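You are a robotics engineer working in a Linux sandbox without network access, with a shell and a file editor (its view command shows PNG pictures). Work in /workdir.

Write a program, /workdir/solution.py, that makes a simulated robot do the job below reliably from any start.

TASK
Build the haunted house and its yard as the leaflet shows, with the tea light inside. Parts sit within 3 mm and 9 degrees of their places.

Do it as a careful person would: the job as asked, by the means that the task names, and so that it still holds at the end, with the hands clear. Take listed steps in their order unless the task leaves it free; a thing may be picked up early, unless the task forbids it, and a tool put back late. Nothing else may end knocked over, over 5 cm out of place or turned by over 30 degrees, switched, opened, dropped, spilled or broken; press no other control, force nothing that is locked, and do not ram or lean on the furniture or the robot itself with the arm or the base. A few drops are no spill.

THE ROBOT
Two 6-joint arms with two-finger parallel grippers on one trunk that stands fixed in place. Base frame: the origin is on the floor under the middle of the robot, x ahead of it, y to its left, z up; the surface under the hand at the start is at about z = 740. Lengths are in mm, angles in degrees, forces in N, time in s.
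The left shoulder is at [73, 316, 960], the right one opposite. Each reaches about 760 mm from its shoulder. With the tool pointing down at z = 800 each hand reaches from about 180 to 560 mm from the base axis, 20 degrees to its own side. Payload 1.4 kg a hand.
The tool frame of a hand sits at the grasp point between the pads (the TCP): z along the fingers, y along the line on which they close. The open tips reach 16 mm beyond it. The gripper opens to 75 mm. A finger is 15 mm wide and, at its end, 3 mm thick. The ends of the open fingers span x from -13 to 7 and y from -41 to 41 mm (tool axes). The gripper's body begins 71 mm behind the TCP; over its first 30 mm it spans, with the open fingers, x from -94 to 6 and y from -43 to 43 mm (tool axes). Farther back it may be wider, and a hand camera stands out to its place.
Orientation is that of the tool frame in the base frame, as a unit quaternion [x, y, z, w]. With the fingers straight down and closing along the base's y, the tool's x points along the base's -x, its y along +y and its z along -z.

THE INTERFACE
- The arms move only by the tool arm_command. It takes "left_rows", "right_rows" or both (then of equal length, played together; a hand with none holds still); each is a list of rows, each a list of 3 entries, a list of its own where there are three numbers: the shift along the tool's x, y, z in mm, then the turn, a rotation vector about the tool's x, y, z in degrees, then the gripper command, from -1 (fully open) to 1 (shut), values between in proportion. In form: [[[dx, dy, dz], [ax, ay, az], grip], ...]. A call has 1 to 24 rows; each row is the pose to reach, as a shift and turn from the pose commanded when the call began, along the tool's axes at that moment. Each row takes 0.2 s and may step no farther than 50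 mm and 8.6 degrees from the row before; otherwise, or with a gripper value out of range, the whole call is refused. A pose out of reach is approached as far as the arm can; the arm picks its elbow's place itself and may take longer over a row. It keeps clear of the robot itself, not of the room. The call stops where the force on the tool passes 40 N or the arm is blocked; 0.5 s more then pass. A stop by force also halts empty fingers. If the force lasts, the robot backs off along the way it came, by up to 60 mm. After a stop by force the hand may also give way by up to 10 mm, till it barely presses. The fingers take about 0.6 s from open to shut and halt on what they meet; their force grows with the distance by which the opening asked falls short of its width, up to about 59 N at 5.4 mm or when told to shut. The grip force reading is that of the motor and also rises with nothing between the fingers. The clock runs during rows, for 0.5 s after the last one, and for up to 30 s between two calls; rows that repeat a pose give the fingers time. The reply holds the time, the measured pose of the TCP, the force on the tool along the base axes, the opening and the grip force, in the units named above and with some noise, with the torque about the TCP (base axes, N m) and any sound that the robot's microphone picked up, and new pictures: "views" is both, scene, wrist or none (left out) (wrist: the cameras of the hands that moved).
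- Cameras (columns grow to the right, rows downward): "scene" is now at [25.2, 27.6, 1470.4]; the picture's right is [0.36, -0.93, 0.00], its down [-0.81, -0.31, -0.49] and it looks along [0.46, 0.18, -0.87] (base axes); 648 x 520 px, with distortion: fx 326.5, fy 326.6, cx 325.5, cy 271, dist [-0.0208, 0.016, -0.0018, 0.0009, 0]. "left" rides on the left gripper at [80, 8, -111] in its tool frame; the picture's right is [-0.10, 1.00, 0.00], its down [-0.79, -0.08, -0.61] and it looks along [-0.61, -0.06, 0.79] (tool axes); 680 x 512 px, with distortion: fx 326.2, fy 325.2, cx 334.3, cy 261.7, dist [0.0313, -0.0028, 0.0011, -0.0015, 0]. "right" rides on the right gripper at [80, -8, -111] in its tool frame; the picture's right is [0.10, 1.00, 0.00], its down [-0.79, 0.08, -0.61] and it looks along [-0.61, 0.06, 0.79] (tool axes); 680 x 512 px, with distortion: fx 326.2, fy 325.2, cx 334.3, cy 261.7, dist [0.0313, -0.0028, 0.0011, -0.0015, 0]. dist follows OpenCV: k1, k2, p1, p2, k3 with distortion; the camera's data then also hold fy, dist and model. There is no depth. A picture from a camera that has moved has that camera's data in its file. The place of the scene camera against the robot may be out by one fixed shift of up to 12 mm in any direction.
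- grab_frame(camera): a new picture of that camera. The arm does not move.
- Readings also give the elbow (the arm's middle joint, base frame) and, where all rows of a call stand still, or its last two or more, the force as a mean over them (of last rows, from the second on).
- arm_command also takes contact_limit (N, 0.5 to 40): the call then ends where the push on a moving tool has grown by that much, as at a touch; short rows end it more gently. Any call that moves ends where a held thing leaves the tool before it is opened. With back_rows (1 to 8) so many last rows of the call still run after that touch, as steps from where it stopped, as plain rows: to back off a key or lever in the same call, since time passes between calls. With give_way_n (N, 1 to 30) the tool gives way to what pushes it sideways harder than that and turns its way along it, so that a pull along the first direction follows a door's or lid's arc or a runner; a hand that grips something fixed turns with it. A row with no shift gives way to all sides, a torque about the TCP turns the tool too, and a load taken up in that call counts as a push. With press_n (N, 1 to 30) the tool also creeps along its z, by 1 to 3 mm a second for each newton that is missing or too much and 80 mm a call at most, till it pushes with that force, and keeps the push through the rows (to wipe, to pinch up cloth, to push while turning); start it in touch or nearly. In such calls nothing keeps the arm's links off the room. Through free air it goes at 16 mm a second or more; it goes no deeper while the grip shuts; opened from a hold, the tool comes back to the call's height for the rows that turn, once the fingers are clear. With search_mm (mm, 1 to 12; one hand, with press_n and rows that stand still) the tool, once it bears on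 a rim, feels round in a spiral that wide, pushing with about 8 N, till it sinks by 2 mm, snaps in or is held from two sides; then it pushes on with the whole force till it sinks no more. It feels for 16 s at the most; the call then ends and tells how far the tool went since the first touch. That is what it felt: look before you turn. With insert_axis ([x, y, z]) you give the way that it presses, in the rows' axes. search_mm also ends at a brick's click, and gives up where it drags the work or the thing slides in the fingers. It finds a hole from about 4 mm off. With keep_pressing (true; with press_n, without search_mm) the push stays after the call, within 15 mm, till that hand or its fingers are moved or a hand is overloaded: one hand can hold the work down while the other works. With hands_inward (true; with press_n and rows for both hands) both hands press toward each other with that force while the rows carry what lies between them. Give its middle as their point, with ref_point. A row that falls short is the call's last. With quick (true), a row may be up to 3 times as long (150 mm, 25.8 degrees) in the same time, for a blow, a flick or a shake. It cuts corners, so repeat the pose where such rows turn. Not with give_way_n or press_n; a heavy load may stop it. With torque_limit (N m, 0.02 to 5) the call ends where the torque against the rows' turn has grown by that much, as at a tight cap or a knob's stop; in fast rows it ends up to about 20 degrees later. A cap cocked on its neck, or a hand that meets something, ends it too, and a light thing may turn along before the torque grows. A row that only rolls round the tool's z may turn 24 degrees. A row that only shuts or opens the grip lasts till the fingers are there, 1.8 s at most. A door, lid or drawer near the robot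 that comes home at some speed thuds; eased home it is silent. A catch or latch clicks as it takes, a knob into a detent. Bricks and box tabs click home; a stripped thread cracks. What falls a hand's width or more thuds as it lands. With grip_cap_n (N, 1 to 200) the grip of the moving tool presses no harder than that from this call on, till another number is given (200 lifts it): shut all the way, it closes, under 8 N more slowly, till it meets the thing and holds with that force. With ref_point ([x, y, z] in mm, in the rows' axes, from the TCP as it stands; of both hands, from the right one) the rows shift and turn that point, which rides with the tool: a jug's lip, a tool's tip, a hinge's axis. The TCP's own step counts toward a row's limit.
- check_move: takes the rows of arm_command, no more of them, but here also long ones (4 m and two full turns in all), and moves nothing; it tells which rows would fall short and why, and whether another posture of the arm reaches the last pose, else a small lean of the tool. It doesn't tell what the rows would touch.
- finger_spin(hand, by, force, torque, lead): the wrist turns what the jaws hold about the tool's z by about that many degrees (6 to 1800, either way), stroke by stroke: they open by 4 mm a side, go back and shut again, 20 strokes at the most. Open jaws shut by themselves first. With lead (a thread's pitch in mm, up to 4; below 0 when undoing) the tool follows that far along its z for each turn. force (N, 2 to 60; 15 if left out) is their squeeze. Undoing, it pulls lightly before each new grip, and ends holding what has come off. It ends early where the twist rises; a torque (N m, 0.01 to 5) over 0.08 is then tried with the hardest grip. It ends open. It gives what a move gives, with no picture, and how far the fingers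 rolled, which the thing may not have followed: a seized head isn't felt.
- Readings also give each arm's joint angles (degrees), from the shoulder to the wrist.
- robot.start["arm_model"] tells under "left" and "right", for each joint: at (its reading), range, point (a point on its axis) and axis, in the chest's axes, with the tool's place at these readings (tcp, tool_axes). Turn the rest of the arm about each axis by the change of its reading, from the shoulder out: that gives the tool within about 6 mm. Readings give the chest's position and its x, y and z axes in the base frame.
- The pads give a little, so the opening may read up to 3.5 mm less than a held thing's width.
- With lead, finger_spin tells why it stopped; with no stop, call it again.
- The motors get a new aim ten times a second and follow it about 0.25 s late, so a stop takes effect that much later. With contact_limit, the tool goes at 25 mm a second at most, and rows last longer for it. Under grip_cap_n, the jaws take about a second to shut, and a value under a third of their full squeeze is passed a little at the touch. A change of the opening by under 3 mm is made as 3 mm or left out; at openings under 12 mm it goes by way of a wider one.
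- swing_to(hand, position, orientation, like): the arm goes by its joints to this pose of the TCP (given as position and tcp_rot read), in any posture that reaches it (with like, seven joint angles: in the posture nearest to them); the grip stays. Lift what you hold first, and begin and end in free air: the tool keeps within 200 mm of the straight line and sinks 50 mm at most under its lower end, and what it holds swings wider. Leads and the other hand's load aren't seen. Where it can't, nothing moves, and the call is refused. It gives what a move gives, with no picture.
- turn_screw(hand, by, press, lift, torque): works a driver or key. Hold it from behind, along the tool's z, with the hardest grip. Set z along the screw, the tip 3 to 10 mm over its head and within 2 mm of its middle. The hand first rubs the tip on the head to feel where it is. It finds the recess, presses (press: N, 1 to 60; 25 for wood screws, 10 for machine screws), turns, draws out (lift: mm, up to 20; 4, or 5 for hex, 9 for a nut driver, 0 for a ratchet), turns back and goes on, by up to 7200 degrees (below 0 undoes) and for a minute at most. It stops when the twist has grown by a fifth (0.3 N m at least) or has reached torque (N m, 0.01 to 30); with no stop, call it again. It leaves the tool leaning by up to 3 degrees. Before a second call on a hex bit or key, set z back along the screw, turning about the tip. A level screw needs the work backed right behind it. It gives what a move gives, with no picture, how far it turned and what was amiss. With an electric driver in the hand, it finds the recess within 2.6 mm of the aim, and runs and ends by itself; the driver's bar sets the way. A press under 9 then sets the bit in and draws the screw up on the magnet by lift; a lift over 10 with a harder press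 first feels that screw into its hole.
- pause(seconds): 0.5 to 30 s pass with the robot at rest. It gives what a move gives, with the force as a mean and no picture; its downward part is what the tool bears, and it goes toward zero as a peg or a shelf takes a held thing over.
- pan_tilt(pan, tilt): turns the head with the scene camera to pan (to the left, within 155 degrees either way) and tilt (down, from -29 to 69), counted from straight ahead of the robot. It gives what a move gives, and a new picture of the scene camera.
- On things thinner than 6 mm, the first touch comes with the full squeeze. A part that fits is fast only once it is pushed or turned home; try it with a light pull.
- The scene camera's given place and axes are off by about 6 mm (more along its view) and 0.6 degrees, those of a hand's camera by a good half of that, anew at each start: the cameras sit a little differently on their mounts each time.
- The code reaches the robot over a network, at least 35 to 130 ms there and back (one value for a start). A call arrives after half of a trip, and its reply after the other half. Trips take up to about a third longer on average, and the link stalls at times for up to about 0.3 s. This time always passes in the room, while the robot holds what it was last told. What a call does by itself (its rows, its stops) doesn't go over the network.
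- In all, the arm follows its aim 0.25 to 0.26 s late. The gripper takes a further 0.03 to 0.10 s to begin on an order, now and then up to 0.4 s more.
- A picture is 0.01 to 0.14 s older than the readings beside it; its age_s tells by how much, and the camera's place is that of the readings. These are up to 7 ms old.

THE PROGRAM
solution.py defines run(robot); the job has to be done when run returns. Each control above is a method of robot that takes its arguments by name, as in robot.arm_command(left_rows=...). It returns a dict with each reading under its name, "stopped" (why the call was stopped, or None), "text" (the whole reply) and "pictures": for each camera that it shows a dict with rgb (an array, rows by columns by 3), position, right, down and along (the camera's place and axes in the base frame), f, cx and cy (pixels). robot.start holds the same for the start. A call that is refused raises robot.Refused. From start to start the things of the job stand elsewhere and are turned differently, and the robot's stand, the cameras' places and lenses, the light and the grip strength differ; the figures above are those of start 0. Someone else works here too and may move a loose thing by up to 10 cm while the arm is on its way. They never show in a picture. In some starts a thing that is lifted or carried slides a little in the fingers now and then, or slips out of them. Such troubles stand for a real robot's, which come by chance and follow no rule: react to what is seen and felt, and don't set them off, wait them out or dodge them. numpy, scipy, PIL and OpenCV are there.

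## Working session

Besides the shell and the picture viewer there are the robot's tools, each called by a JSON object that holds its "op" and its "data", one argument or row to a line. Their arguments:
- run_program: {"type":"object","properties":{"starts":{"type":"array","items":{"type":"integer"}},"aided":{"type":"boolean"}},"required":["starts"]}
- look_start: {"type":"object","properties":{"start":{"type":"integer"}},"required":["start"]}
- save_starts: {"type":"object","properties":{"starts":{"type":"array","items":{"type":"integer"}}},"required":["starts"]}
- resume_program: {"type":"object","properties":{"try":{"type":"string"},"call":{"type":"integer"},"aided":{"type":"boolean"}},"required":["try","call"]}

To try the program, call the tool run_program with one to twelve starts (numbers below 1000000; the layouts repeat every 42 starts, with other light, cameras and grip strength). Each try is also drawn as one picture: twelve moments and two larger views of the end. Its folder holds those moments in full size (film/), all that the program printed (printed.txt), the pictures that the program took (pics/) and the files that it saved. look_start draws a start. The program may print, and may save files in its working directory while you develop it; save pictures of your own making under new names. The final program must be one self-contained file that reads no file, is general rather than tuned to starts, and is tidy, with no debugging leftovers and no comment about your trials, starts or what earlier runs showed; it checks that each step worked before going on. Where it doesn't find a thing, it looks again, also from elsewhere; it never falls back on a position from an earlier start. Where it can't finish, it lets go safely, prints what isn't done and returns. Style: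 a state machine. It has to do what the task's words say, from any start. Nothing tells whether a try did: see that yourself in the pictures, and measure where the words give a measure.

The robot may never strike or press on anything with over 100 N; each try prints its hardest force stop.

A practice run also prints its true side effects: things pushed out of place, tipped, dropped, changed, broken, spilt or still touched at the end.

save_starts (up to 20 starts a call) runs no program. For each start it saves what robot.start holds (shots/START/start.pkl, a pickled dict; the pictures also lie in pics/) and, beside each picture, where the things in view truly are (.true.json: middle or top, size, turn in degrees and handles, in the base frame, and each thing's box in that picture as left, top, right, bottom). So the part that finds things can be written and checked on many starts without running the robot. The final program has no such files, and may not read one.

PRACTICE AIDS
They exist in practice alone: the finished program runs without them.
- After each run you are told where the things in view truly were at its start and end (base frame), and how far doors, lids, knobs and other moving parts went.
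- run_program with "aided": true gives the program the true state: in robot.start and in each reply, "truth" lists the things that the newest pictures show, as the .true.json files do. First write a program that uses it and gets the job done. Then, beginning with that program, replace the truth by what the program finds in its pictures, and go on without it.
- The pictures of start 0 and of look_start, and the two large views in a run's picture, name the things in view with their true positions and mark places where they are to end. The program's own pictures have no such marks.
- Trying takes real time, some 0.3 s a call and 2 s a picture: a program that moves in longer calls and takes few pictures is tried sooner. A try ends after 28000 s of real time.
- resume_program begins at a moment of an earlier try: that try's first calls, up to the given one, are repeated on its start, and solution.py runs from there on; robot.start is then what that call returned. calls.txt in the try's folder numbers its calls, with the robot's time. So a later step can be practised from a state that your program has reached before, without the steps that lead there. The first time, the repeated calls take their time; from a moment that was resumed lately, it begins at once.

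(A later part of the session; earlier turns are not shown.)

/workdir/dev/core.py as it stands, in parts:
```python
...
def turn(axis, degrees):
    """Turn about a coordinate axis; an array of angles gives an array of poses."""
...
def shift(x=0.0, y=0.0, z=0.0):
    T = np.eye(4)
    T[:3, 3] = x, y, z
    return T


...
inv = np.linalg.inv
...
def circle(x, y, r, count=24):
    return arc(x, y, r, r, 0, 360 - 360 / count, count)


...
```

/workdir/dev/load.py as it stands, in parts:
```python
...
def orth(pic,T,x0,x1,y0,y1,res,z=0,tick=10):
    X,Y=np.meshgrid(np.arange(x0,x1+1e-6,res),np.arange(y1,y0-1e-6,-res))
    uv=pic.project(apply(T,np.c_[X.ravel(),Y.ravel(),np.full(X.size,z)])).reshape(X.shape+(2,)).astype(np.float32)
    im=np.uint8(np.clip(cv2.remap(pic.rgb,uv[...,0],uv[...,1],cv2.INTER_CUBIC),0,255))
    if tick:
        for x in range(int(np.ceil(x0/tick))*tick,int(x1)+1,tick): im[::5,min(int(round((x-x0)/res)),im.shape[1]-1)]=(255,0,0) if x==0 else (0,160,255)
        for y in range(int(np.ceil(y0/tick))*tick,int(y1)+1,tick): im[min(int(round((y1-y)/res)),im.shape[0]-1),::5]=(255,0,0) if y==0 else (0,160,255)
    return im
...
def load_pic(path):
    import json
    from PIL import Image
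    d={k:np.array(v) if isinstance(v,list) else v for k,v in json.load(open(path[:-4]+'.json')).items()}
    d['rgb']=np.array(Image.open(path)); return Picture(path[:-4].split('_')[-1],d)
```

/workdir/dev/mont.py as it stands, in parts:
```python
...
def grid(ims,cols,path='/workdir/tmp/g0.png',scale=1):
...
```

```bash
cd /workdir/dev/src; cat 40_vision.py 45_eyes.py 50_moving.py
```

```text
# --------------------------------------------------------------------------
# Seeing: the models' edges are fitted to the edges in a picture
# --------------------------------------------------------------------------


class Lens:
    def __init__(self, data):
        self.focal = np.array([data["f"], data.get("fy", data["f"])], float)
        self.centre = np.array([data["cx"], data["cy"]], float)
        self.dist = np.array(data.get("dist", np.zeros(5)), float)
        self.size = np.array(data["rgb"].shape[1::-1])

    def project(self, points):
        """Pixels of points given in the camera's frame."""
        depth = np.maximum(points[..., 2], 1.0)
        x, y = np.clip(points[..., 0] / depth, -2, 2), np.clip(points[..., 1] / depth, -2, 2)
        k1, k2, p1, p2, k3 = self.dist
        r = x * x + y * y
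        radial = 1 + r * (k1 + r * (k2 + r * k3))
        return self.centre + self.focal * np.stack([x * radial + 2 * p1 * x * y + p2 * (r + 2 * x * x),
                                                    y * radial + p1 * (r + 2 * y * y) + 2 * p2 * x * y], -1)

    def shows(self, pixels, border=5):
        return ((pixels > border) & (pixels < self.size - 1 - border)).all(-1)


class Picture(Lens):
    def __init__(self, camera, data):
        super().__init__(data)
        self.camera = camera
        u, _, v = np.linalg.svd(np.array([data["right"], data["down"], data["along"]], float).T)
        self.given = shift(*data["position"])
        self.given[:3, :3] = u @ v
        self.rgb = cv2.GaussianBlur(np.asarray(data["rgb"], np.float32), (0, 0), 0.7)
        self.light = (self.rgb.mean(2) + self.rgb.max(2)) / 2
        self._maps = {}

    def sample(self, image, pixels):
        pixels = pixels.astype(np.float32)
        return cv2.remap(image, pixels[..., 0], pixels[..., 1], cv2.INTER_CUBIC, borderMode=cv2.BORDER_REPLICATE)

    def edge_maps(self, blur):
        """Nearness to an edge: eight maps by the way it brightens, eight for colour edges of either way."""
        if not self._maps:
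            level = cv2.GaussianBlur(self.light, (0, 0), 2) + 40
            dx, dy = (cv2.Sobel(np.dstack([self.light, self.rgb]), -1, *d, scale=1 / 8) / level[..., None]
                      for d in ((1, 0), (0, 1)))
            maps = []
            for angle in np.radians(np.arange(0, 180, 45)):
                across = dx * math.cos(angle) + dy * math.sin(angle)
                clean = abs(across) - 0.8 * abs(dy * math.cos(angle) - dx * math.sin(angle))
                maps.append((clean[..., 0] * (across[..., 0] > 0), clean[..., 0] * (across[..., 0] < 0),
                             clean[..., 1:].max(2)))
            order = [m[k] for k in (0, 1, 2) for m in maps]
            self._maps[0] = [np.uint8(np.clip(m / 0.06 - 0.2, 0, 1) * 255) for m in order]
        if blur not in self._maps:
            disc = cv2.getStructuringElement(cv2.MORPH_ELLIPSE, (2 * (blur // 2) + 1,) * 2)
            near = [cv2.GaussianBlur(cv2.dilate(m, disc), (0, 0), blur / 2) for m in self._maps[0]]
            near = [cv2.addWeighted(m, 0.5, cv2.blur(m, (6 * blur + 15,) * 2), -0.3, 80) for m in near]
            self._maps[blur] = np.array(near + near[8:])
        return self._maps[blur]


@dataclass
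class Edges:
    """Sample points on a model's edges, in the model's frame."""
    points: np.ndarray
    tangents: np.ndarray
    bright: np.ndarray
    known: np.ndarray
    lengths: np.ndarray

    def __getitem__(self, keep):
        return Edges(*(values[keep] for values in vars(self).values()))

    def __len__(self):
        return len(self.points)

    @staticmethod
    def join(several):
        return Edges(*(np.concatenate(x) for x in zip(*(vars(e).values() for e in several))))

    def moved(self, T):
        R = T[:3, :3].T
        return Edges(apply(T, self.points), self.tangents @ R, self.bright @ R, self.known, self.lengths)

    def in_picture(self, lens, T):
        """Pixels, unit normals toward the brighter side, and weights by length in the picture."""
        pixels = lens.project(apply(T, self.points))
        along = (lens.project(apply(T, self.points + 0.1 * self.tangents)) - pixels) * 10
        normals = unit(along @ [[0, 1], [-1, 0]])
        side = ((lens.project(apply(T, self.points + 0.1 * self.bright)) - pixels) * normals).sum(-1)
        return pixels, normals * np.where(side < 0, -1, 1)[..., None], np.minimum(norm(along) * self.lengths / 3, 1.5)


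def facing_edges(shape, eye):
    """A shape's edges that the shape itself does not hide from an eye in its frame."""
    edges = Edges.join([Edges(*prism.edges(apply(inv(prism.frame), [eye])[0])).moved(prism.frame)
                        for prism in shape if prism.face != "hidden"])
    for prism in shape:
        back = inv(prism.frame)
        edges = edges[~prism.hides(apply(back, edges.points), apply(back, [eye])[0], -0.35)]
    return edges


def finger_edges(opening):
    """The outlines of the two fingertips as the hand's own camera sees them, in the tool's frame."""
    rows = []
    for side in (1, -1):
        for a, b, bright in (((6.5, 2.3, 13), (6.5, 5.6, -9), (0, 1, 0)), ((-5.4, 0, 12.8), (-30, 0, -20.4), (0, -1, 0)),
                             ((6.5, 0.5, 14.5), (6.5, 1.7, 14.5), (0, 0, 1))):
            a, b = (np.multiply(np.add(p, (0, opening / 2, 0)), (1, side, 1)) for p in (a, b))
            for part in np.linspace(0, 1, max(4, int(norm(b - a) / 2))):
                rows.append((a + part * (b - a), unit(b - a), np.multiply(bright, (1.0, side, 1)), True, 2.0))
    return Edges(*(np.array(x) for x in zip(*rows)))


def edge_scores(picture, edges, poses, blur, most=160):
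    """How well the edges lie on the picture's, for each of an array of poses (model in camera)."""
    edges = edges[np.unique(np.linspace(0, len(edges) - 1, most).astype(int))]
    maps, scores = picture.edge_maps(blur), []
    for some in np.array_split(poses, 1 + len(poses) // 500):
        alike = some if np.ptp(some[:, :3, :3], axis=0).max() > 0.4 else some[:1]
        _, normals, weights = edges.in_picture(picture, alike)
        bins = np.int32(np.round(np.arctan2(normals[..., 1], normals[..., 0]) / (math.pi / 4))) % 8 + 8 * ~edges.known
        pixels = picture.project(apply(some, edges.points))
        index = np.int32(np.clip(pixels, 0, picture.size - 1) + 0.49)
        found = (maps[bins, index[..., 1], index[..., 0]] - 80.0) / 127 * picture.shows(pixels, 1)
        scores.append((found * weights).sum(1) / weights.sum(1))
    return np.concatenate(scores)


def pixel_jacobian(picture, edges, T):
    """Pixels per unit of a twist of the model, shaped (point, 2, 6)."""
    moved = picture.project(apply(T @ twist(np.vstack([np.zeros(6), 0.01 * np.eye(6)])), edges.points))
    return np.moveaxis(moved[1:] - moved[0], 0, -1) / 0.01


def coarse_fit(picture, edges, T, prior, rng):
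    """The twist, within the prior's spread, that brings the edges near the picture's."""
    J = pixel_jacobian(picture, edges, T)
    doubt = math.sqrt(np.einsum("nia,ab,nib->n", J, prior, J).mean())
    best, spread, unlikely = np.zeros(6), 1.7 * prior, inv(prior)
    for blur in (b for b in (8, 4, 2, 2) if doubt > 0.55 * b):
        tries = rng.multivariate_normal(best, spread, int(np.clip(25 * doubt**2, 500, 5000)), method="eigh")
        tries[0] = best
        scores = edge_scores(picture, edges, T @ twist(tries), blur)
        scores -= 0.003 * np.einsum("na,ab,nb->n", tries, unlikely, tries)
        best = tries[np.argmax(scores)]
        spread = inv(unlikely + np.einsum("nia,nib->ab", J, J) / len(edges) / (0.45 * blur)**2)
        doubt = min(doubt, 2.0 * blur)
    return best


@dataclass
class Fit:
    pose: np.ndarray  # model in camera
    covariance: np.ndarray
    share: float  # of the expected edges that were found
    amount: float  # of edge that was found
    surprise: float  # squared distance from what was expected, in standard deviations
    found: bool = False


def edge_offsets(picture, edges, pixels, normals, reach):
    """For each sample the places of the two clearest edges along its normal, and their clearness."""
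    steps = np.arange(-reach - 1, reach + 1.01, 0.5)
    probes = pixels[:, None] + steps[:, None] * normals[:, None]
    light, colour = picture.sample(picture.light, probes), picture.sample(picture.rgb, probes)
    slope = np.where(edges.known[:, None], light[:, 2:] - light[:, :-2], norm(colour[:, 2:] - colour[:, :-2]) / 1.5)
    clear = slope / (light.mean(1, keepdims=True) + 40)
    before, here, after = slope[:, :-2], slope[:, 1:-1], slope[:, 2:]
    peaks = np.where((here >= before) & (here > after), clear[:, 1:-1], 0)
    places = steps[2:-2] + 0.25 * (before - after) / np.minimum(before - 2 * here + after, -1e-6)
    order = np.argsort(-peaks, 1)[:, :2]
    peaks = np.take_along_axis(peaks, order, 1)
    peaks[:, 1] *= peaks[:, 1] > 0.35 * peaks[:, 0]
    return np.take_along_axis(places, order, 1), np.clip(peaks / 0.04 - 0.7, 0, 1) * picture.shows(pixels, 3)[:, None]


def fine_fit(picture, edges, T, prior, start):
    """Robust least squares of the edge distances, from the twist `start` on."""
    d, unlikely = start.copy(), inv(prior)
    for reach, width in ((4, 1.5), (3, 0.8), (2.5, 0.6)):
        pixels, normals, weights = edges.in_picture(picture, T @ twist(d))
        J = np.einsum("ni,nia->na", normals, pixel_jacobian(picture, edges, T @ twist(d)))
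        places, clear = edge_offsets(picture, edges, pixels, normals, reach)
        step = np.zeros(6)
        for _ in range(6):
            misses = places - (J @ step)[:, None]
            belief = clear / (1 + (misses / width)**2)**1.5
            pick = np.arange(len(edges)), belief.argmax(1)
            w = weights * belief[pick] / (0.35 + weights.sum() / 300)
            information = (J.T * w) @ J
            step = np.linalg.solve(information + unlikely, (J.T * w) @ places[pick] - unlikely @ d)
        d = untwist(twist(d) @ twist(step))
    amount = (weights * clear[pick] * (abs(misses[pick]) < 1.2)).sum()
    return Fit(T @ twist(d), inv(information + unlikely), amount / weights.sum(), amount, d @ unlikely @ d)


class Eyes:
    def __init__(self, robot, belief, rng):
        self.robot, self.belief, self.rng = robot, belief, rng
        self.lenses = {camera: Lens(data) for camera, data in robot.start["pictures"].items()}

    def take(self, camera):
        return Picture(camera, self.robot.grab_frame(camera=camera)["pictures"][camera])

    def match(self, picture, edges, relation, least_share, floor=None):
        """Fit edges to a picture and, if they are found there, learn from it. None if they are not in view."""
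        T, H, prior = self.belief.predict(relation)
        if len(edges) < 12 or edges.in_picture(picture, T)[2].sum() < 10:
            return None
        fit = fine_fit(picture, edges, T, prior, coarse_fit(picture, edges, T, prior, self.rng))
        fit.found = fit.share > least_share and fit.surprise < 60
        if fit.found:
            if floor is not None:
                gained = inv(fit.covariance) - inv(prior)
                fit.covariance = inv(inv(prior) + gained @ inv(np.eye(6) + np.diag(np.square(floor)) @ gained))
            self.belief.learn(relation, H, prior, fit.pose, fit.covariance)
        return fit

    def fingers(self, picture):
        hand = picture.camera
        return self.match(picture, finger_edges(self.belief.arms[hand].opening),
                          lambda x: inv(self.belief.mount(hand, x)), 0.5)

    def thing(self, picture, name, with_children=False, least_share=0.5):
        belief, room = self.belief, Room(self.belief)
        view = belief.camera(picture)
        names = [name] + (belief.children(name) if with_children else [])
        edges = Edges.join([room.edges_seen(part, view, picture.camera, picture).moved(
            inv(room.poses[name]) @ room.poses[part]) for part in names])
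        return self.match(picture, edges, lambda x: inv(belief.camera(picture, x)) @ belief.pose(name, x),
                          least_share, [0.4] * 3 + [0.15] * 3 if len(names) > 1 else None)

    def viewpoints(self, hand, target, distances, count=5000, elevations=(12, 90)):
        """Reachable tool poses from which the hand's camera has a point in its clear field."""
        rng, mount = self.rng, camera_mount(hand)
        rise = np.degrees(np.arcsin(rng.uniform(*np.sin(np.radians(elevations)), count)))
        views = (shift(*target) @ turn(2, rng.uniform(0, 360, count)) @ turn(0, 90 + rise)
                 @ twist(np.outer(-rng.uniform(*distances, count), np.eye(6)[2]))
                 @ turn(2, rng.uniform(0, 360, count)) @ turn(0, -rng.uniform(8, 20, count)))
        tools = views @ inv(mount)
        postures = backward(hand, tools)
        good = slack(postures) > 7
        return tools[good], views[good], postures[good]

    def best_views(self, hand, target, names, distances, elevations=(12, 90), facing=None, room=None, margin=18):
        """Free tool poses that show the named things, the most telling first."""
        room = room or Room(self.belief)
        tools, views, postures = self.viewpoints(hand, target, distances, elevations=elevations)
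        effort = norm((postures - room.postures[hand]) * (1, 1, 1, 0.5, 0.5, 0.3)) / 100
        aslant = 0 if facing is None else 1 - abs(unit(views[:, :3, 3] - target) @ facing)
        order = np.argsort(0.5 * effort + 2 * aslant + self.rng.uniform(0, 1, len(tools)))
        free = []
        for batch in np.array_split(order[:600], 12):
            if len(free) < 24 and len(batch):
                free += list(batch[room.clearance(hand, tools[batch], rough=True) > margin])
        rated = []
        for i in free[:24]:
            room.suppose(hand, tools[i])
            gain = sum(self.gain(room, name, views[i], hand) for name in names)
            rated.append((gain - effort[i], i))
        return [tools[i] for _, i in sorted(rated, reverse=True)]

    def gain(self, room, name, view, camera):
        """How much a picture would tell about where a thing is."""
        lens, T = self.lenses[camera], inv(view) @ room.poses[name]
        edges = room.edges_seen(name, view, camera, lens)
        if len(edges) < 12:
            return -5.0
        _, normals, weights = edges.in_picture(lens, T)
        J = np.einsum("ni,nia->na", normals, pixel_jacobian(lens, edges, T))
        J *= np.maximum(self.belief.spread(name), [0.3] * 3 + [0.1] * 3)
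        return np.linalg.slogdet(np.eye(6) + (J.T * weights) @ J / (0.35 + weights.sum() / 300))[1] / 2
# --------------------------------------------------------------------------
# Moving the arms
# --------------------------------------------------------------------------

STICTION = np.array([0.09, 0.42, 0.22, 0.2, 0.1, 0.3])  # how far each joint trails its command while it moves
STIFFNESS = np.array([80, 80, 80, 12, 10, 10]) * 1000 * math.pi / 180  # N mm per degree


class Trouble(Exception):
    """A step did not go as it should."""


def between(A, B, step=40.0, turn_step=7.0):
    """Poses on the straight way from A to B, without A."""
    d = untwist(inv(A) @ B)
    count = max(1, math.ceil(norm(d[:3]) / step), math.ceil(norm(d[3:]) / turn_step))
    return list(A @ twist(np.arange(1, count + 1)[:, None] / count * d))


class Arms:
    def __init__(self, robot, belief, rng):
        self.robot, self.belief, self.rng = robot, belief, rng
        belief.read(robot.start)
        self.aims = {hand: arm.reading for hand, arm in belief.arms.items()}
        self.grips = {hand: -1.0 for hand in SIDE}

    def play(self, hand, aims, **options):
        """Lead a hand through poses given as the arm reads them; ends early at a stop."""
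        for first in range(0, len(aims), 24):
            some = aims[first:first + 24]
            steps = untwist(inv(self.aims[hand]) @ np.array(some))
            rows = [[list(map(float, step[:3])), list(map(float, step[3:])), self.grips[hand]] for step in steps]
            reply = self.robot.arm_command(**{hand + "_rows": rows}, **options)
            self.belief.read(reply)
            cut_short = reply["stopped"] or any("reach" in key for key in reply)
            self.aims[hand] = self.belief.arms[hand].reading if cut_short else some[-1]
            if cut_short:
                print("  the", hand, "arm stopped:", reply["stopped"] or [reply[key] for key in reply if "reach" in key])
                break
        reply["cut short"] = bool(cut_short)
        return reply

    def jaws(self, hand, opening, **options):
        self.grips[hand] = 1 - 2 * opening / FULL_OPENING
        return self.play(hand, [self.aims[hand]] * 2, **options)

    def travel(self, hand, goal, step=45.0):
        """Go round all obstacles to a true tool pose."""
        posture = backward(hand, self.belief.reading_for(hand, goal))
        if slack(posture) < 0:
            raise Trouble("out of reach")
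        self.travel_to_posture(hand, posture, step)

    def travel_to_posture(self, hand, posture, step=45.0):
        route = Room(self.belief).route(hand, posture, self.rng)
        if route is None:
            raise Trouble("no free way for the " + hand + " arm")
        aims, last = [self.aims[hand]], np.nan_to_num(backward(hand, self.aims[hand]))
        for q in route:
            fine = forward(hand, last + np.linspace(0, 1, 41)[:, None] * (q - last))
            distances, angles = gap(fine[:-1], fine[1:])
            along = np.r_[0, np.cumsum(np.maximum(distances / step, angles / 7.5))]
            parts = np.interp(np.linspace(0, along[-1], math.ceil(along[-1]) + 2)[1:], along, np.linspace(0, 1, 41))
            aims += list(forward(hand, last + parts[:, None] * (q - last)))
            aims.append(aims[-1])
            last = q
        if self.play(hand, aims[1:])["cut short"]:
            raise Trouble("the " + hand + " arm was stopped on its way")

    def lead(self, hand, goal):
        """The command that brings the tool to a true pose in spite of the joints' friction."""
        wanted = backward(hand, self.belief.reading_for(hand, goal))
        if slack(wanted) < -1:
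            raise Trouble("out of reach")
        missing = wanted - backward(hand, self.belief.arms[hand].reading)
        return forward(hand, wanted + STICTION * np.clip(missing / 0.08, -1, 1))

    def slide(self, hand, goal, step=15.0, **options):
        """Go straight to a true tool pose."""
        return self.play(hand, between(self.aims[hand], self.lead(hand, goal), step, 3.0), **options)

    def bearing(self, hand, goal, force, point):
        """The command under which the tool, held at a true pose, exerts a force at a point."""
        wanted = backward(hand, self.belief.reading_for(hand, goal))
        if slack(wanted) < -1:
            raise Trouble("out of reach")
        moved = apply(forward(hand, wanted + np.vstack([np.zeros(6), 0.01 * np.eye(6)])), apply(inv(goal), [point]))[:, 0]
        torques = (moved[1:] - moved[0]) @ force / math.radians(0.01)
        return forward(hand, wanted + torques / STIFFNESS)
```

```bash
cd /workdir/dev; cat build.sh harness.py exp.py load.py show.py mont.py; for s in 4 13 48; do echo == $s; cat ../runs/015_start$s/log.txt; done
```

```text
#!/bin/bash
# concatenates the sources into core.py
cd /workdir/dev
python - <<'PY'
import glob,re
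parts=[open(f).read().strip('\n') for f in sorted(glob.glob('src/*.py'))]
open('core.py','w').write('\n\n\n'.join(parts)+'\n')
PY
"""development only: counts calls, logs fits, saves checkpoints"""
from load import *
class Counted:
    def __init__(s,robot,n=0): s._r=robot; s.n=n; s.start=robot.start; s.Refused=robot.Refused; s.last=robot.start; s.log=[]; s.real=[]
    def __getattr__(s,k):
        f=getattr(s._r,k)
        def g(*a,**kw):
            t=time.time(); r=f(*a,**kw); s.n+=1; s.last=r; s.real.append((s.n,k,r.get('t'),time.time()-t))
            if 'truth' in r: s.truth=r['truth']
            s.log.append((s.n,k,kw,{a:b for a,b in r.items() if a not in('pictures','text')}))
            return r
        return g
def save(obj,name):
    class P(pickle.Pickler):
        def persistent_id(s,o): return 'robot' if isinstance(o,Counted) else None
    P(open(name,'wb')).dump(obj)
def restore(name,robot):
    class U(pickle.Unpickler):
        def persistent_load(s,p): return robot
    return U(open(name,'rb')).load()
VERBOSE=[True]
_match=Eyes.match; _thing=Eyes.thing; _take=Eyes.take
def take(self,camera,*a,**k):
    p=_take(self,camera,*a,**k); p.n=self.robot.n; return p
def thing(self,picture,name,*a,**k):
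    self.label=name
    try: return _thing(self,picture,name,*a,**k)
    finally: self.label='fingers'
def match(self,picture,edges,relation,*a,**k):
    T0=relation(self.belief.x); t=time.time()
    f=_match(self,picture,edges,relation,*a,**k)
    n=getattr(picture,'n',0); label=getattr(self,'label','fingers')
    if f is None:
        if VERBOSE[0]: print(f'    [{n} {picture.camera}] {label}: not in view')
        return f
    if VERBOSE[0]: print(f'    [{n} {picture.camera}] {label}: {"ok" if f.found else "NO"} sh {f.share:.2f} am {f.amount:.0f} su {f.surprise:.0f} d',untwist(inv(T0)@f.pose).round(1))
    picture.im=draw(picture,f.pose,edges,getattr(picture,'im',None),2,(0,255,0) if f.found else (255,0,0))
    cv2.imwrite(f'fit_{n:04d}.jpg',picture.im[...,::-1],[cv2.IMWRITE_JPEG_QUALITY,85])
    return f
Eyes.match,Eyes.thing,Eyes.take=match,thing,take
from harness import *
PARK=np.array([-45,-10,100,70,90,0.])
def look(A,E,hand,target,dist,pref=None,elev=(35,90),margin=25):
    B=A.belief; tools,views,qs=E.viewpoints(hand,target,dist,elevations=elev)
    cost=norm(qs-B.arms[hand].joints)*0.02 if pref is None else pref(tools,views,qs)
    o=np.argsort(cost)[:120]; room=Room(B); ok=o[room.clearance(hand,tools[o])>margin]
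    A.travel(hand,tools[ok[0]]); return E.take(hand)
def resume(robot,run,name):
    R=Counted(robot); B,A,E,n=restore(glob.glob(f'/workdir/runs/{run}*/{name}.pkl')[0],R); R.n=n
    return R,B,A,E
def jac(h,q):
    T=forward(h,q); Ts=forward(h,q+0.01*np.eye(6))
    return np.c_[(Ts[:,:3,3]-T[:3,3])/1000, Rotation.from_matrix(Ts[:,:3,:3]@T[:3,:3].T).as_rotvec()].T/np.radians(0.01)
def lag(A,h): return backward(h,A.aims[h])-backward(h,A.belief.arms[h].reading)
def boot(robot,k=None):
    R=Counted(robot); B=Belief(); rng=np.random.default_rng(0); A=Arms(R,B,rng); E=Eyes(R,B,rng)
    F=true_frames(robot.start['truth'])
    for n in ('base','left rack','right rack'): B.put(n,None,F[n],[1,1,.1,.05,.05,.5])
    for r in STOCK:
        for n,(x,y,yaw) in STOCK[r].items(): B.put(n,r,flat(x,y,-RACK_DEPTH,yaw),[.5,.2,.2,.5,.2,.2])
    A.travel_to_posture(OTHER[k],PARK)
    for h in [k]:
        for k in range(4):
            want=rng.uniform([-60,0,40,-30,40,-90],[60,70,130,80,140,90])
            p=look(A,E,h,F['base'][:3,3],(260,330),lambda t,v,q:norm((q-want)*(0,1,1,1,1,1)),(45,90))
            if k<2: E.fingers(p)
            E.thing(p,'base')
            for r in STOCK: E.thing(p,r,True)
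    return R,B,A,E
def servo(A,h,goal,tol=0.5,n=6):
    for i in range(n):
        G=goal(); A.slide(h,G); e=untwist(inv(G)@A.belief.pose(h))
        if abs(e[1])<tol and norm(e[:3])<2*tol+.3: break
    return e
def pick(A,E,h,name,G,rack):
    B=A.belief; goal=lambda:B.pose(name)@G
    A.grips[h]=1-2*26/75
    A.travel(h,shift(z=55)@goal()); p=E.take(h); E.thing(p,rack,True); E.thing(p,name)
    A.slide(h,goal()); p=E.take(h); E.fingers(p); E.thing(p,rack,True); E.thing(p,name)
    print('at grasp',servo(A,h,goal))
    A.jaws(h,0); L=inv(B.pose(h))@B.pose(name); d=untwist(G@L); d[[1,3,5]]=0
    B.put(name,h,inv(G)@twist(d),[.7,.25,.7,.3,.7,.3]); print('width',B.arms[h].opening)
    A.slide(h,shift(z=20)@B.pose(h),5); A.slide(h,shift(z=50)@B.pose(h))
import glob, sys, pickle, time
sys.path.insert(0,'/workdir/dev')
from core import *
import core
np.set_printoptions(precision=2,suppress=True,linewidth=170)
from mont import *
def draw(pic,T,edges,im=None,k=2,col=(0,255,0)):
    if im is None: im=cv2.resize(np.uint8(np.clip(pic.rgb,0,255)),None,fx=k,fy=k,interpolation=cv2.INTER_CUBIC)
    px=pic.project(apply(T,edges.points))
    for (u,v),kn in zip(px,edges.known):
        u,v=int(round((u+.5)*k-.5)),int(round((v+.5)*k-.5))
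        if 0<=u<im.shape[1]-1 and 0<=v<im.shape[0]-1: im[v:v+k,u:u+k]=col if kn else (0,200,255)
    return im
def orth(pic,T,x0,x1,y0,y1,res,z=0,tick=10):
    X,Y=np.meshgrid(np.arange(x0,x1+1e-6,res),np.arange(y1,y0-1e-6,-res))
    uv=pic.project(apply(T,np.c_[X.ravel(),Y.ravel(),np.full(X.size,z)])).reshape(X.shape+(2,)).astype(np.float32)
    im=np.uint8(np.clip(cv2.remap(pic.rgb,uv[...,0],uv[...,1],cv2.INTER_CUBIC),0,255))
    if tick:
        for x in range(int(np.ceil(x0/tick))*tick,int(x1)+1,tick): im[::5,min(int(round((x-x0)/res)),im.shape[1]-1)]=(255,0,0) if x==0 else (0,160,255)
        for y in range(int(np.ceil(y0/tick))*tick,int(y1)+1,tick): im[min(int(round((y1-y)/res)),im.shape[0]-1),::5]=(255,0,0) if y==0 else (0,160,255)
    return im
def true_frames(t):
    """rack and base poses from a truth list"""
    by=lambda n:[np.array(x['centre'][:2]) for x in t if x['name']==n]
    out={'base':flat(*t[0]['centre'][:2],752,t[0]['yaw'])}
    names={'left rack':[('left wall',1),('right wall',2),('window gable',3),('door gable',4),('ridge',5),('bat',6),('forked tree',7),('tall tree',8)],
           'right rack':[('left gravestone',9),('right gravestone',10),('ghost',11),('pumpkin',12),('left fence',13),('right fence',14)]}
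    for r,l in names.items():
        a=np.array([complex(*STOCK[r][n][:2]) for n,i in l]); b=np.array([complex(*t[i]['centre'][:2]) for n,i in l])
        w=((a-a.mean()).conj()*(b-b.mean())).sum(); w/=abs(w); o=b.mean()-w*a.mean()
        out[r]=flat(o.real,o.imag,752,math.degrees(np.angle(w)))
    x=t[15]; out['roof']=flat(*x['centre'][:2],753,x['yaw'])@shift(-4.9)
    return out
def true_start(k):
    import json
    return json.load(open(f'/workdir/shots/{k}/pics/000_scene.true.json'))['things']
def load_pic(path):
    import json
    from PIL import Image
    d={k:np.array(v) if isinstance(v,list) else v for k,v in json.load(open(path[:-4]+'.json')).items()}
    d['rgb']=np.array(Image.open(path)); return Picture(path[:-4].split('_')[-1],d)
import sys,cv2,glob,numpy as np
from mont import grid
run=sorted(glob.glob(f'/workdir/runs/{sys.argv[1]}*'))[-1]
ims=[]
for a in sys.argv[2:]:
    if a.startswith('s='): continue
    n,*crop=a.split(':')
    im=cv2.imread(f'{run}/fit_{int(n):04d}.jpg')[...,::-1]
    if crop:
        x,y,w=map(int,crop[0].split(',')); im=cv2.resize(im[y:y+w*3//4,x:x+w],(800,600),interpolation=cv2.INTER_AREA if w>800 else cv2.INTER_CUBIC)
    else: im=cv2.resize(im,(800,600),interpolation=cv2.INTER_AREA)
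    ims.append(im)
s=[float(a[2:]) for a in sys.argv if a.startswith('s=')]
grid(ims,2 if len(ims)<5 and len(ims)>1 else min(3,len(ims)),scale=s[0] if s else (1 if len(ims)<5 else 0.7))
import pickle, numpy as np, sys
from PIL import Image
def pics(run,tag=None):
    out=[]
    for r in pickle.load(open(f'/workdir/runs/{run}/log.pkl','rb')):
        if tag is None or r.get('tag')==tag:
            for c,p in (r.get('pictures') or {}).items(): out.append((c,p,r))
    return out
def grid(ims,cols,path='/workdir/tmp/g0.png',scale=1):
    h=max(i.shape[0] for i in ims); w=max(i.shape[1] for i in ims); rows=-(-len(ims)//cols)
    g=np.zeros((rows*h,cols*w,3),np.uint8)
    for k,i in enumerate(ims):
        if i.ndim==2: i=np.dstack([i]*3)
        g[k//cols*h:k//cols*h+i.shape[0],k%cols*w:k%cols*w+i.shape[1]]=i
    im=Image.fromarray(g)
    if scale!=1: im=im.resize((int(im.width*scale),int(im.height*scale)),Image.LANCZOS)
    im.save(path)
== 4
sweep 4 3.5 off 1.1 yaw 0.0 FAIL 9.7s [hover, 0.2, 1.0, down, 1.4, -1.2, -1.2, -1.1, -1.1, 1.1, 2.3, -0.9, -1.1, -0.5, -0.7, -1.5, -1.2, -1.0, 1.5, 2.5, -1.1, 1.9, 5.4, -0.9] | base [-0.3 -0.   0.1] hand [ 0.5 -0.2  0.4]
lean 3 3.0 off 1.1 yaw -0.6 FAIL 3.0s [hover, -0.2, 1.2, drag, 4.8, -0.9, up, 8.3, -1.0] | base [ 0.2 -0.1  0. ] hand [ 0.5 -0.3  0.5]
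sweep 4 2.3 off 0.3 yaw -0.2 IN 9.7s [hover, 2.0, 0.6, down, 2.5, -0.9, -0.8, 1.0, -0.9, -1.2, -0.9, -0.9, 1.2, 2.3, -1.1, -1.1, -1.2, -1.6, -1.5, -1.6, -1.5, -1.9, -2.1, -1.8, home, 0.5, -0.0, -7.8, -0.1, 0.1, -0.0] | base [-0.4 -0.5 -0.1] hand [ 0.8 -0.4  0.1]
sweep 0 3.5 off 0.7 yaw -0.5 FAIL 9.7s [hover, -0.5, 2.5, down, 1.1, -1.3, -1.2, -1.2, -1.0, 1.1, 1.2, -1.5, 1.5, 3.7, -0.9, -1.4, -1.6, -1.0, 1.4, 2.1, -1.1, 1.8, 6.9, -1.2] | base [ 0.4 -0.1  0. ] hand [ 0.8 -0.5  0.1]
sweep 4 3.5 off 0.9 yaw 0.1 FAIL 8.3s [hover, 3.0, 1.7, down, 0.9, -1.6, -1.2, -0.3, -1.1, 1.2, 2.4, -1.4, -1.2, -0.2, -1.3, -1.6, -1.6, -1.3, 1.6, 3.2, -1.4] | base [-0.3  0.3  0. ] hand [ 0.9 -0.6  0.1]
lean 3 3.0 off 1.0 yaw -0.0 IN 3.1s [hover, -0.1, 0.7, drag, 4.9, -1.5, up, 7.6, -1.8, home, 1.1, 5.6, -1.2, -0.8, 0.0, -0.2] | base [ 0.1 -0.2 -0. ] hand [ 0.9 -0.6  0.2]
sweep 4 2.3 off -0.2 yaw 0.4 IN 9.7s [hover, 2.5, 1.3, down, 0.3, -1.4, -0.8, -1.3, -1.4, 0.8, 0.7, -1.5, 1.2, 5.4, -1.6, -0.8, 2.9, -1.3, -1.2, -2.1, -1.4, -1.6, -2.5, -2.1, home, 0.2, -0.6, -7.6, -0.1, 0.2, -0.0] | base [ 0.4 -0.5  0.1] hand [ 1.4 -0.8 -0.3]
sweep 0 3.5 off 1.2 yaw -0.2 IN 2.7s [hover, 0.6, 2.7, down, 0.8, -1.0, 1.2, 9.6, -5.0, home, -0.1, 9.3, -5.2, 0.4, 0.1, -0.1] | base [-0.5  0.3 -0.1] hand [ 1.6 -0.5  0.2]
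lean 0 3.0 off 1.1 yaw 0.6 IN 3.0s [hover, 1.8, 3.0, drag, 7.2, -4.7, up, 11.6, -5.0, home, -0.8, 11.4, -4.8, -0.6, 0.0, 0.3] | base [ 0.3 -0.4 -0. ] hand [2.1 0.5 0.1]
== 13
sweep 4 3.5 off 0.9 yaw 0.5 FAIL 10.9s [hover, -0.3, 2.6, down, -0.4, 0.4, 1.2, 1.3, 0.6, 1.6, 1.7, 0.6, -1.6, -0.5, 0.6, 1.6, 1.7, 0.5, 2.0, 5.5, 0.7, -1.8, 1.9, 0.6, -2.2, -2.3, 0.2] | base [-0.  -1.2 -0.1] hand [-0.4  0.2 -1.2]
lean 3 3.0 off 0.7 yaw -0.3 IN 3.0s [hover, 1.9, 4.4, drag, -2.5, -0.4, up, -3.4, -5.7, home, -0.4, -2.5, -6.6, 0.5, 0.4, -0.1] | base [ 0.3 -1.4 -0.3] hand [-0.3  0.2 -1.4]
sweep 4 2.3 off -1.0 yaw 0.6 FAIL 11.0s [hover, -0.9, 2.7, down, -1.7, 0.5, 0.8, -1.1, 0.7, 1.2, -0.8, 0.5, 1.6, -0.3, 0.6, -1.6, -2.2, 0.2, 1.7, 1.1, -0.6, -1.7, -1.5, -0.6, -2.1, -4.2, -0.8] | base [-0.5 -1.4 -0.4] hand [-0.2  0.2 -1.5]
sweep 0 3.5 off 0.3 yaw -0.7 IN 6.8s [hover, -1.2, 1.4, down, -1.3, 0.1, 1.2, 0.1, 0.4, 1.6, 1.0, 0.3, -1.7, -1.6, 0.2, 1.6, 1.5, -3.7, home, 0.9, 0.6, -6.9, -0.2, -0.1, -0.2] | base [0.8 0.6 0. ] hand [-0.2  0.2 -1.5]
sweep 4 3.5 off 1.0 yaw 0.7 FAIL 12.3s [hover, 1.3, 3.4, down, 0.1, 0.4, 1.2, 1.4, 0.2, 1.6, 3.1, 0.3, -1.5, 0.7, 0.1, -1.9, -0.5, 0.3, 1.9, 2.2, 0.1, 2.3, 5.6, 0.3, -2.1, 0.1, 0.4, -2.5, -5.3, -0.3] | base [-0.3 -1.7 -0.6] hand [-0.3 -0.1 -1.4]
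lean 3 3.0 off -0.5 yaw 0.4 FAIL 2.9s [hover, -0.5, 2.8, drag, -2.6, -0.3, up, -2.3, -1.1] | base [-0.1 -0.2 -0.1] hand [-0.2  0.  -1.6]
sweep 4 2.3 off -1.0 yaw -0.1 IN 8.1s [hover, -1.6, 3.5, down, -1.6, 0.2, 0.8, 0.1, 0.4, -0.8, -0.4, 0.3, -1.2, -1.7, -0.1, -1.6, -3.4, -0.8, 1.5, 0.6, -1.8, home, 0.9, 0.0, -7.3, -0.6, 0.2, 0.0] | base [ 0.8 -0.3  0.1] hand [-0.1  0.  -1.9]
sweep 0 3.5 off 0.8 yaw -0.1 IN 4.0s [hover, -0.5, 2.5, down, -1.0, 0.0, 1.2, 1.6, -0.2, -1.2, -2.5, -3.9, home, 0.7, -1.1, -7.3, -0.2, 0.1, -0.0] | base [-0.1 -0.2 -0.1] hand [-0.1  0.  -1.8]
lean 0 3.0 off 0.0 yaw -0.5 IN 2.9s [hover, 1.0, 2.9, drag, -2.9, -1.3, up, -4.3, -6.4, home, -0.1, -2.8, -7.5, 0.9, -0.0, -0.4] | base [ 0.6 -2.2 -0.4] hand [-0.1 -0.1 -1.9]
== 48cat: ../runs/015_start48/log.txt: No such file or directory
```

View /workdir/start0/pics/000_scene.png

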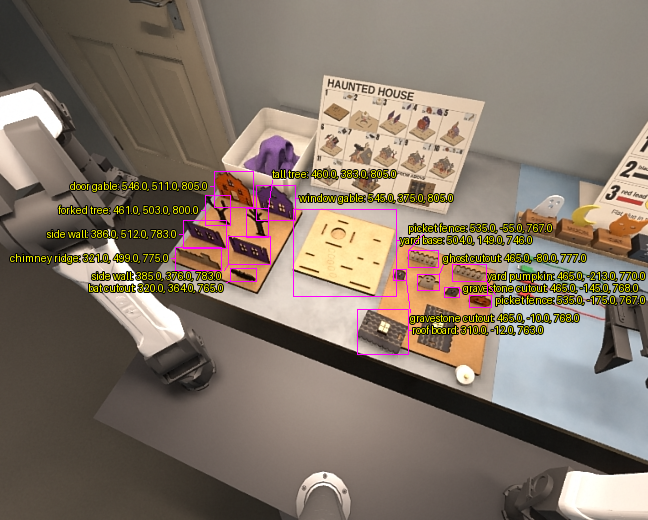

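```bash
cd /workdir/runs; for d in 015_start*; do echo == $d; grep -h '^lean' $d/log.txt | cut -c1-170; done; ls 015_start48 | head -20; pip list 2>/dev/null | head -40; which gcc g++ cc
```

```text
== 015_start13
lean 3 3.0 off 0.7 yaw -0.3 IN 3.0s [hover, 1.9, 4.4, drag, -2.5, -0.4, up, -3.4, -5.7, home, -0.4, -2.5, -6.6, 0.5, 0.4, -0.1] | base [ 0.3 -1.4 -0.3] hand [-0.3  0.2 -1
lean 3 3.0 off -0.5 yaw 0.4 FAIL 2.9s [hover, -0.5, 2.8, drag, -2.6, -0.3, up, -2.3, -1.1] | base [-0.1 -0.2 -0.1] hand [-0.2  0.  -1.6]
lean 0 3.0 off 0.0 yaw -0.5 IN 2.9s [hover, 1.0, 2.9, drag, -2.9, -1.3, up, -4.3, -6.4, home, -0.1, -2.8, -7.5, 0.9, -0.0, -0.4] | base [ 0.6 -2.2 -0.4] hand [-0.1 -0.1 -
== 015_start4
lean 3 3.0 off 1.1 yaw -0.6 FAIL 3.0s [hover, -0.2, 1.2, drag, 4.8, -0.9, up, 8.3, -1.0] | base [ 0.2 -0.1  0. ] hand [ 0.5 -0.3  0.5]
lean 3 3.0 off 1.0 yaw -0.0 IN 3.1s [hover, -0.1, 0.7, drag, 4.9, -1.5, up, 7.6, -1.8, home, 1.1, 5.6, -1.2, -0.8, 0.0, -0.2] | base [ 0.1 -0.2 -0. ] hand [ 0.9 -0.6  0.2
lean 0 3.0 off 1.1 yaw 0.6 IN 3.0s [hover, 1.8, 3.0, drag, 7.2, -4.7, up, 11.6, -5.0, home, -0.8, 11.4, -4.8, -0.6, 0.0, 0.3] | base [ 0.3 -0.4 -0. ] hand [2.1 0.5 0.1]
== 015_start46
lean 3 3.0 off -0.5 yaw 0.2 IN 3.0s [hover, 0.6, 4.1, drag, -2.2, -0.0, up, -3.2, -5.4, home, -0.7, -2.4, -6.8, 0.4, 0.0, 0.3] | base [-0.2 -0.9 -0. ] hand [-0.2  0.1 -0.
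lean 3 3.0 off 0.9 yaw -0.0 IN 3.0s [hover, 2.7, 3.8, drag, -2.0, -0.4, up, -3.0, -5.7, home, -0.4, -2.1, -6.9, 0.4, 0.2, 0.1] | base [-0.1 -0.4  0. ] hand [-0.1  0.1 -1.
lean 0 3.0 off -1.0 yaw -0.6 IN 3.2s [hover, 0.3, 3.4, drag, -3.0, -0.6, up, -4.0, -5.2, home, -0.5, -3.1, -7.5, 0.8, 0.0, -0.3] | base [-1.  -2.6 -0.2] hand [ 0.1  0.2 -
== 015_start48
== 015_start55
lean 3 3.0 off -0.7 yaw -0.4 FAIL 3.0s [hover, -0.2, 2.2, drag, -3.9, -0.4, up, -6.8, -0.8] | base [-0.1  0.2  0. ] hand [-0.2  0.4  0.3]
lean 3 3.0 off -0.4 yaw 0.1 FAIL 3.1s [hover, 0.5, 2.5, drag, -4.2, -0.9, up, -5.0, -0.6] | base [ 0.2 -0.4  0.1] hand [-0.   0.8  0.2]
lean 0 3.0 off 0.2 yaw 0.0 IN 2.9s [hover, -0.2, 2.3, drag, -3.8, -2.2, up, -3.8, -7.3, home, 0.8, -1.6, -7.9, 0.6, 0.3, -0.3] | base [ 0.4  0.1 -0.1] hand [-0.   0.9  0.
== 015_start6
lean 3 3.0 off -0.3 yaw -0.2 FAIL 3.0s [hover, 1.0, 3.6, drag, -2.9, -0.4, up, -4.4, -1.1] | base [-0.1  0.2  0.2] hand [ 0.8 -0.3 -0.4]
lean 3 3.0 off -1.1 yaw 0.5 FAIL 3.0s [hover, -0.2, 3.5, drag, -4.6, -1.1, up, -4.9, -1.3] | base [ 0.3 -0.  -0.1] hand [ 1.1 -0.5 -0.7]
lean 0 3.0 off -1.1 yaw -0.4 FAIL 3.0s [hover, -1.3, 3.8, drag, -3.5, -0.6, up, -5.2, -1.0] | base [-0.8 -0.5  0. ] hand [ 1.2 -0.6 -0.7]
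== 015_start88
lean 3 3.0 off 0.5 yaw 0.3 IN 3.0s [hover, 0.3, 2.4, drag, -2.5, -1.1, up, -3.0, -5.6, home, -0.7, -2.0, -7.8, 0.2, 0.5, 0.1] | base [-0.8 -1.5  0. ] hand [-0.7 -0.4 -0.8
lean 3 3.0 off -0.3 yaw 0.2 IN 3.0s [hover, 1.9, 2.9, drag, -1.9, -2.8, up, -3.2, -7.0, home, -0.9, -2.2, -9.1, 0.1, 0.5, 0.0] | base [-0.6 -1.6  0. ] hand [-1.2 -1.8 -1.
lean 0 3.0 off 1.0 yaw 0.1 IN 3.1s [hover, 3.6, 3.4, drag, -3.2, -2.4, up, -5.4, -3.1, home, 0.4, -4.5, -3.3, 1.2, -0.4, 0.1] | base [-0.1 -0.3 -0. ] hand [-1.4 -2.6 -2.2
== 015_start97
lean 3 3.0 off 0.0 yaw 0.7 FAIL 2.9s [hover, -2.5, 3.3, drag, 3.3, -0.8, up, 5.2, -1.4] | base [ 0.1 -0.2  0. ] hand [ 0.8 -1.8  0. ]
lean 3 3.0 off 1.1 yaw -0.5 IN 3.1s [hover, -2.4, 2.5, drag, 3.8, -2.4, up, 6.8, -2.5, home, 1.3, 4.9, -2.1, -0.6, -0.1, 0.2] | base [0.1 0.2 0. ] hand [ 1.  -2.7  0. ]
lean 0 3.0 off -1.2 yaw -0.3 IN 3.1s [hover, -3.2, 3.1, drag, 2.1, -3.7, up, 4.2, -9.6, home, 0.5, 1.9, -9.8, -0.9, -0.0, -0.1] | base [-0.5  0.3  0.1] hand [ 1.5 -3.2 -0
calls.txt
film
film.png
fit_0003.jpg
fit_0005.jpg
fit_0007.jpg
fit_0009.jpg
fit_0011.jpg
fit_0013.jpg
pics
printed.txt
solution.pygrep: 015_start48/log.txt: No such file or directory
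which: no gcc in (/usr/local/sbin:/usr/local/bin:/usr/sbin:/usr/bin:/sbin:/bin)
which: no g++ in (/usr/local/sbin:/usr/local/bin:/usr/sbin:/usr/bin:/sbin:/bin)
which: no cc in (/usr/local/sbin:/usr/local/bin:/usr/sbin:/usr/bin:/sbin:/bin)
```

```bash
cd /workdir/dev; cat > lay.py <<'E'
from load import *
import pickle
ims=[]
for k in range(int(sys.argv[1]),int(sys.argv[2])):
    p=load_pic(f'/workdir/shots/{k}/pics/000_scene.png')
    T=inv(p.given)@shift(z=750)@turn(2,-90)
    im=orth(p,T,-720,480,150,900,3.0,tick=0)
    for y in (300,-300): cv2.circle(im,(int((720-y)/3),int((900-60)/3)),int(525/3),(0,255,255),1)
    cv2.putText(im,str(k),(4,20),0,.7,(255,255,0),2)
    ims.append(im)
grid(ims,4)
E
python lay.py 0 24; cp ../tmp/g0.png ../tmp/g1.png; python lay.py 24 42
```

```text
(no output)
```

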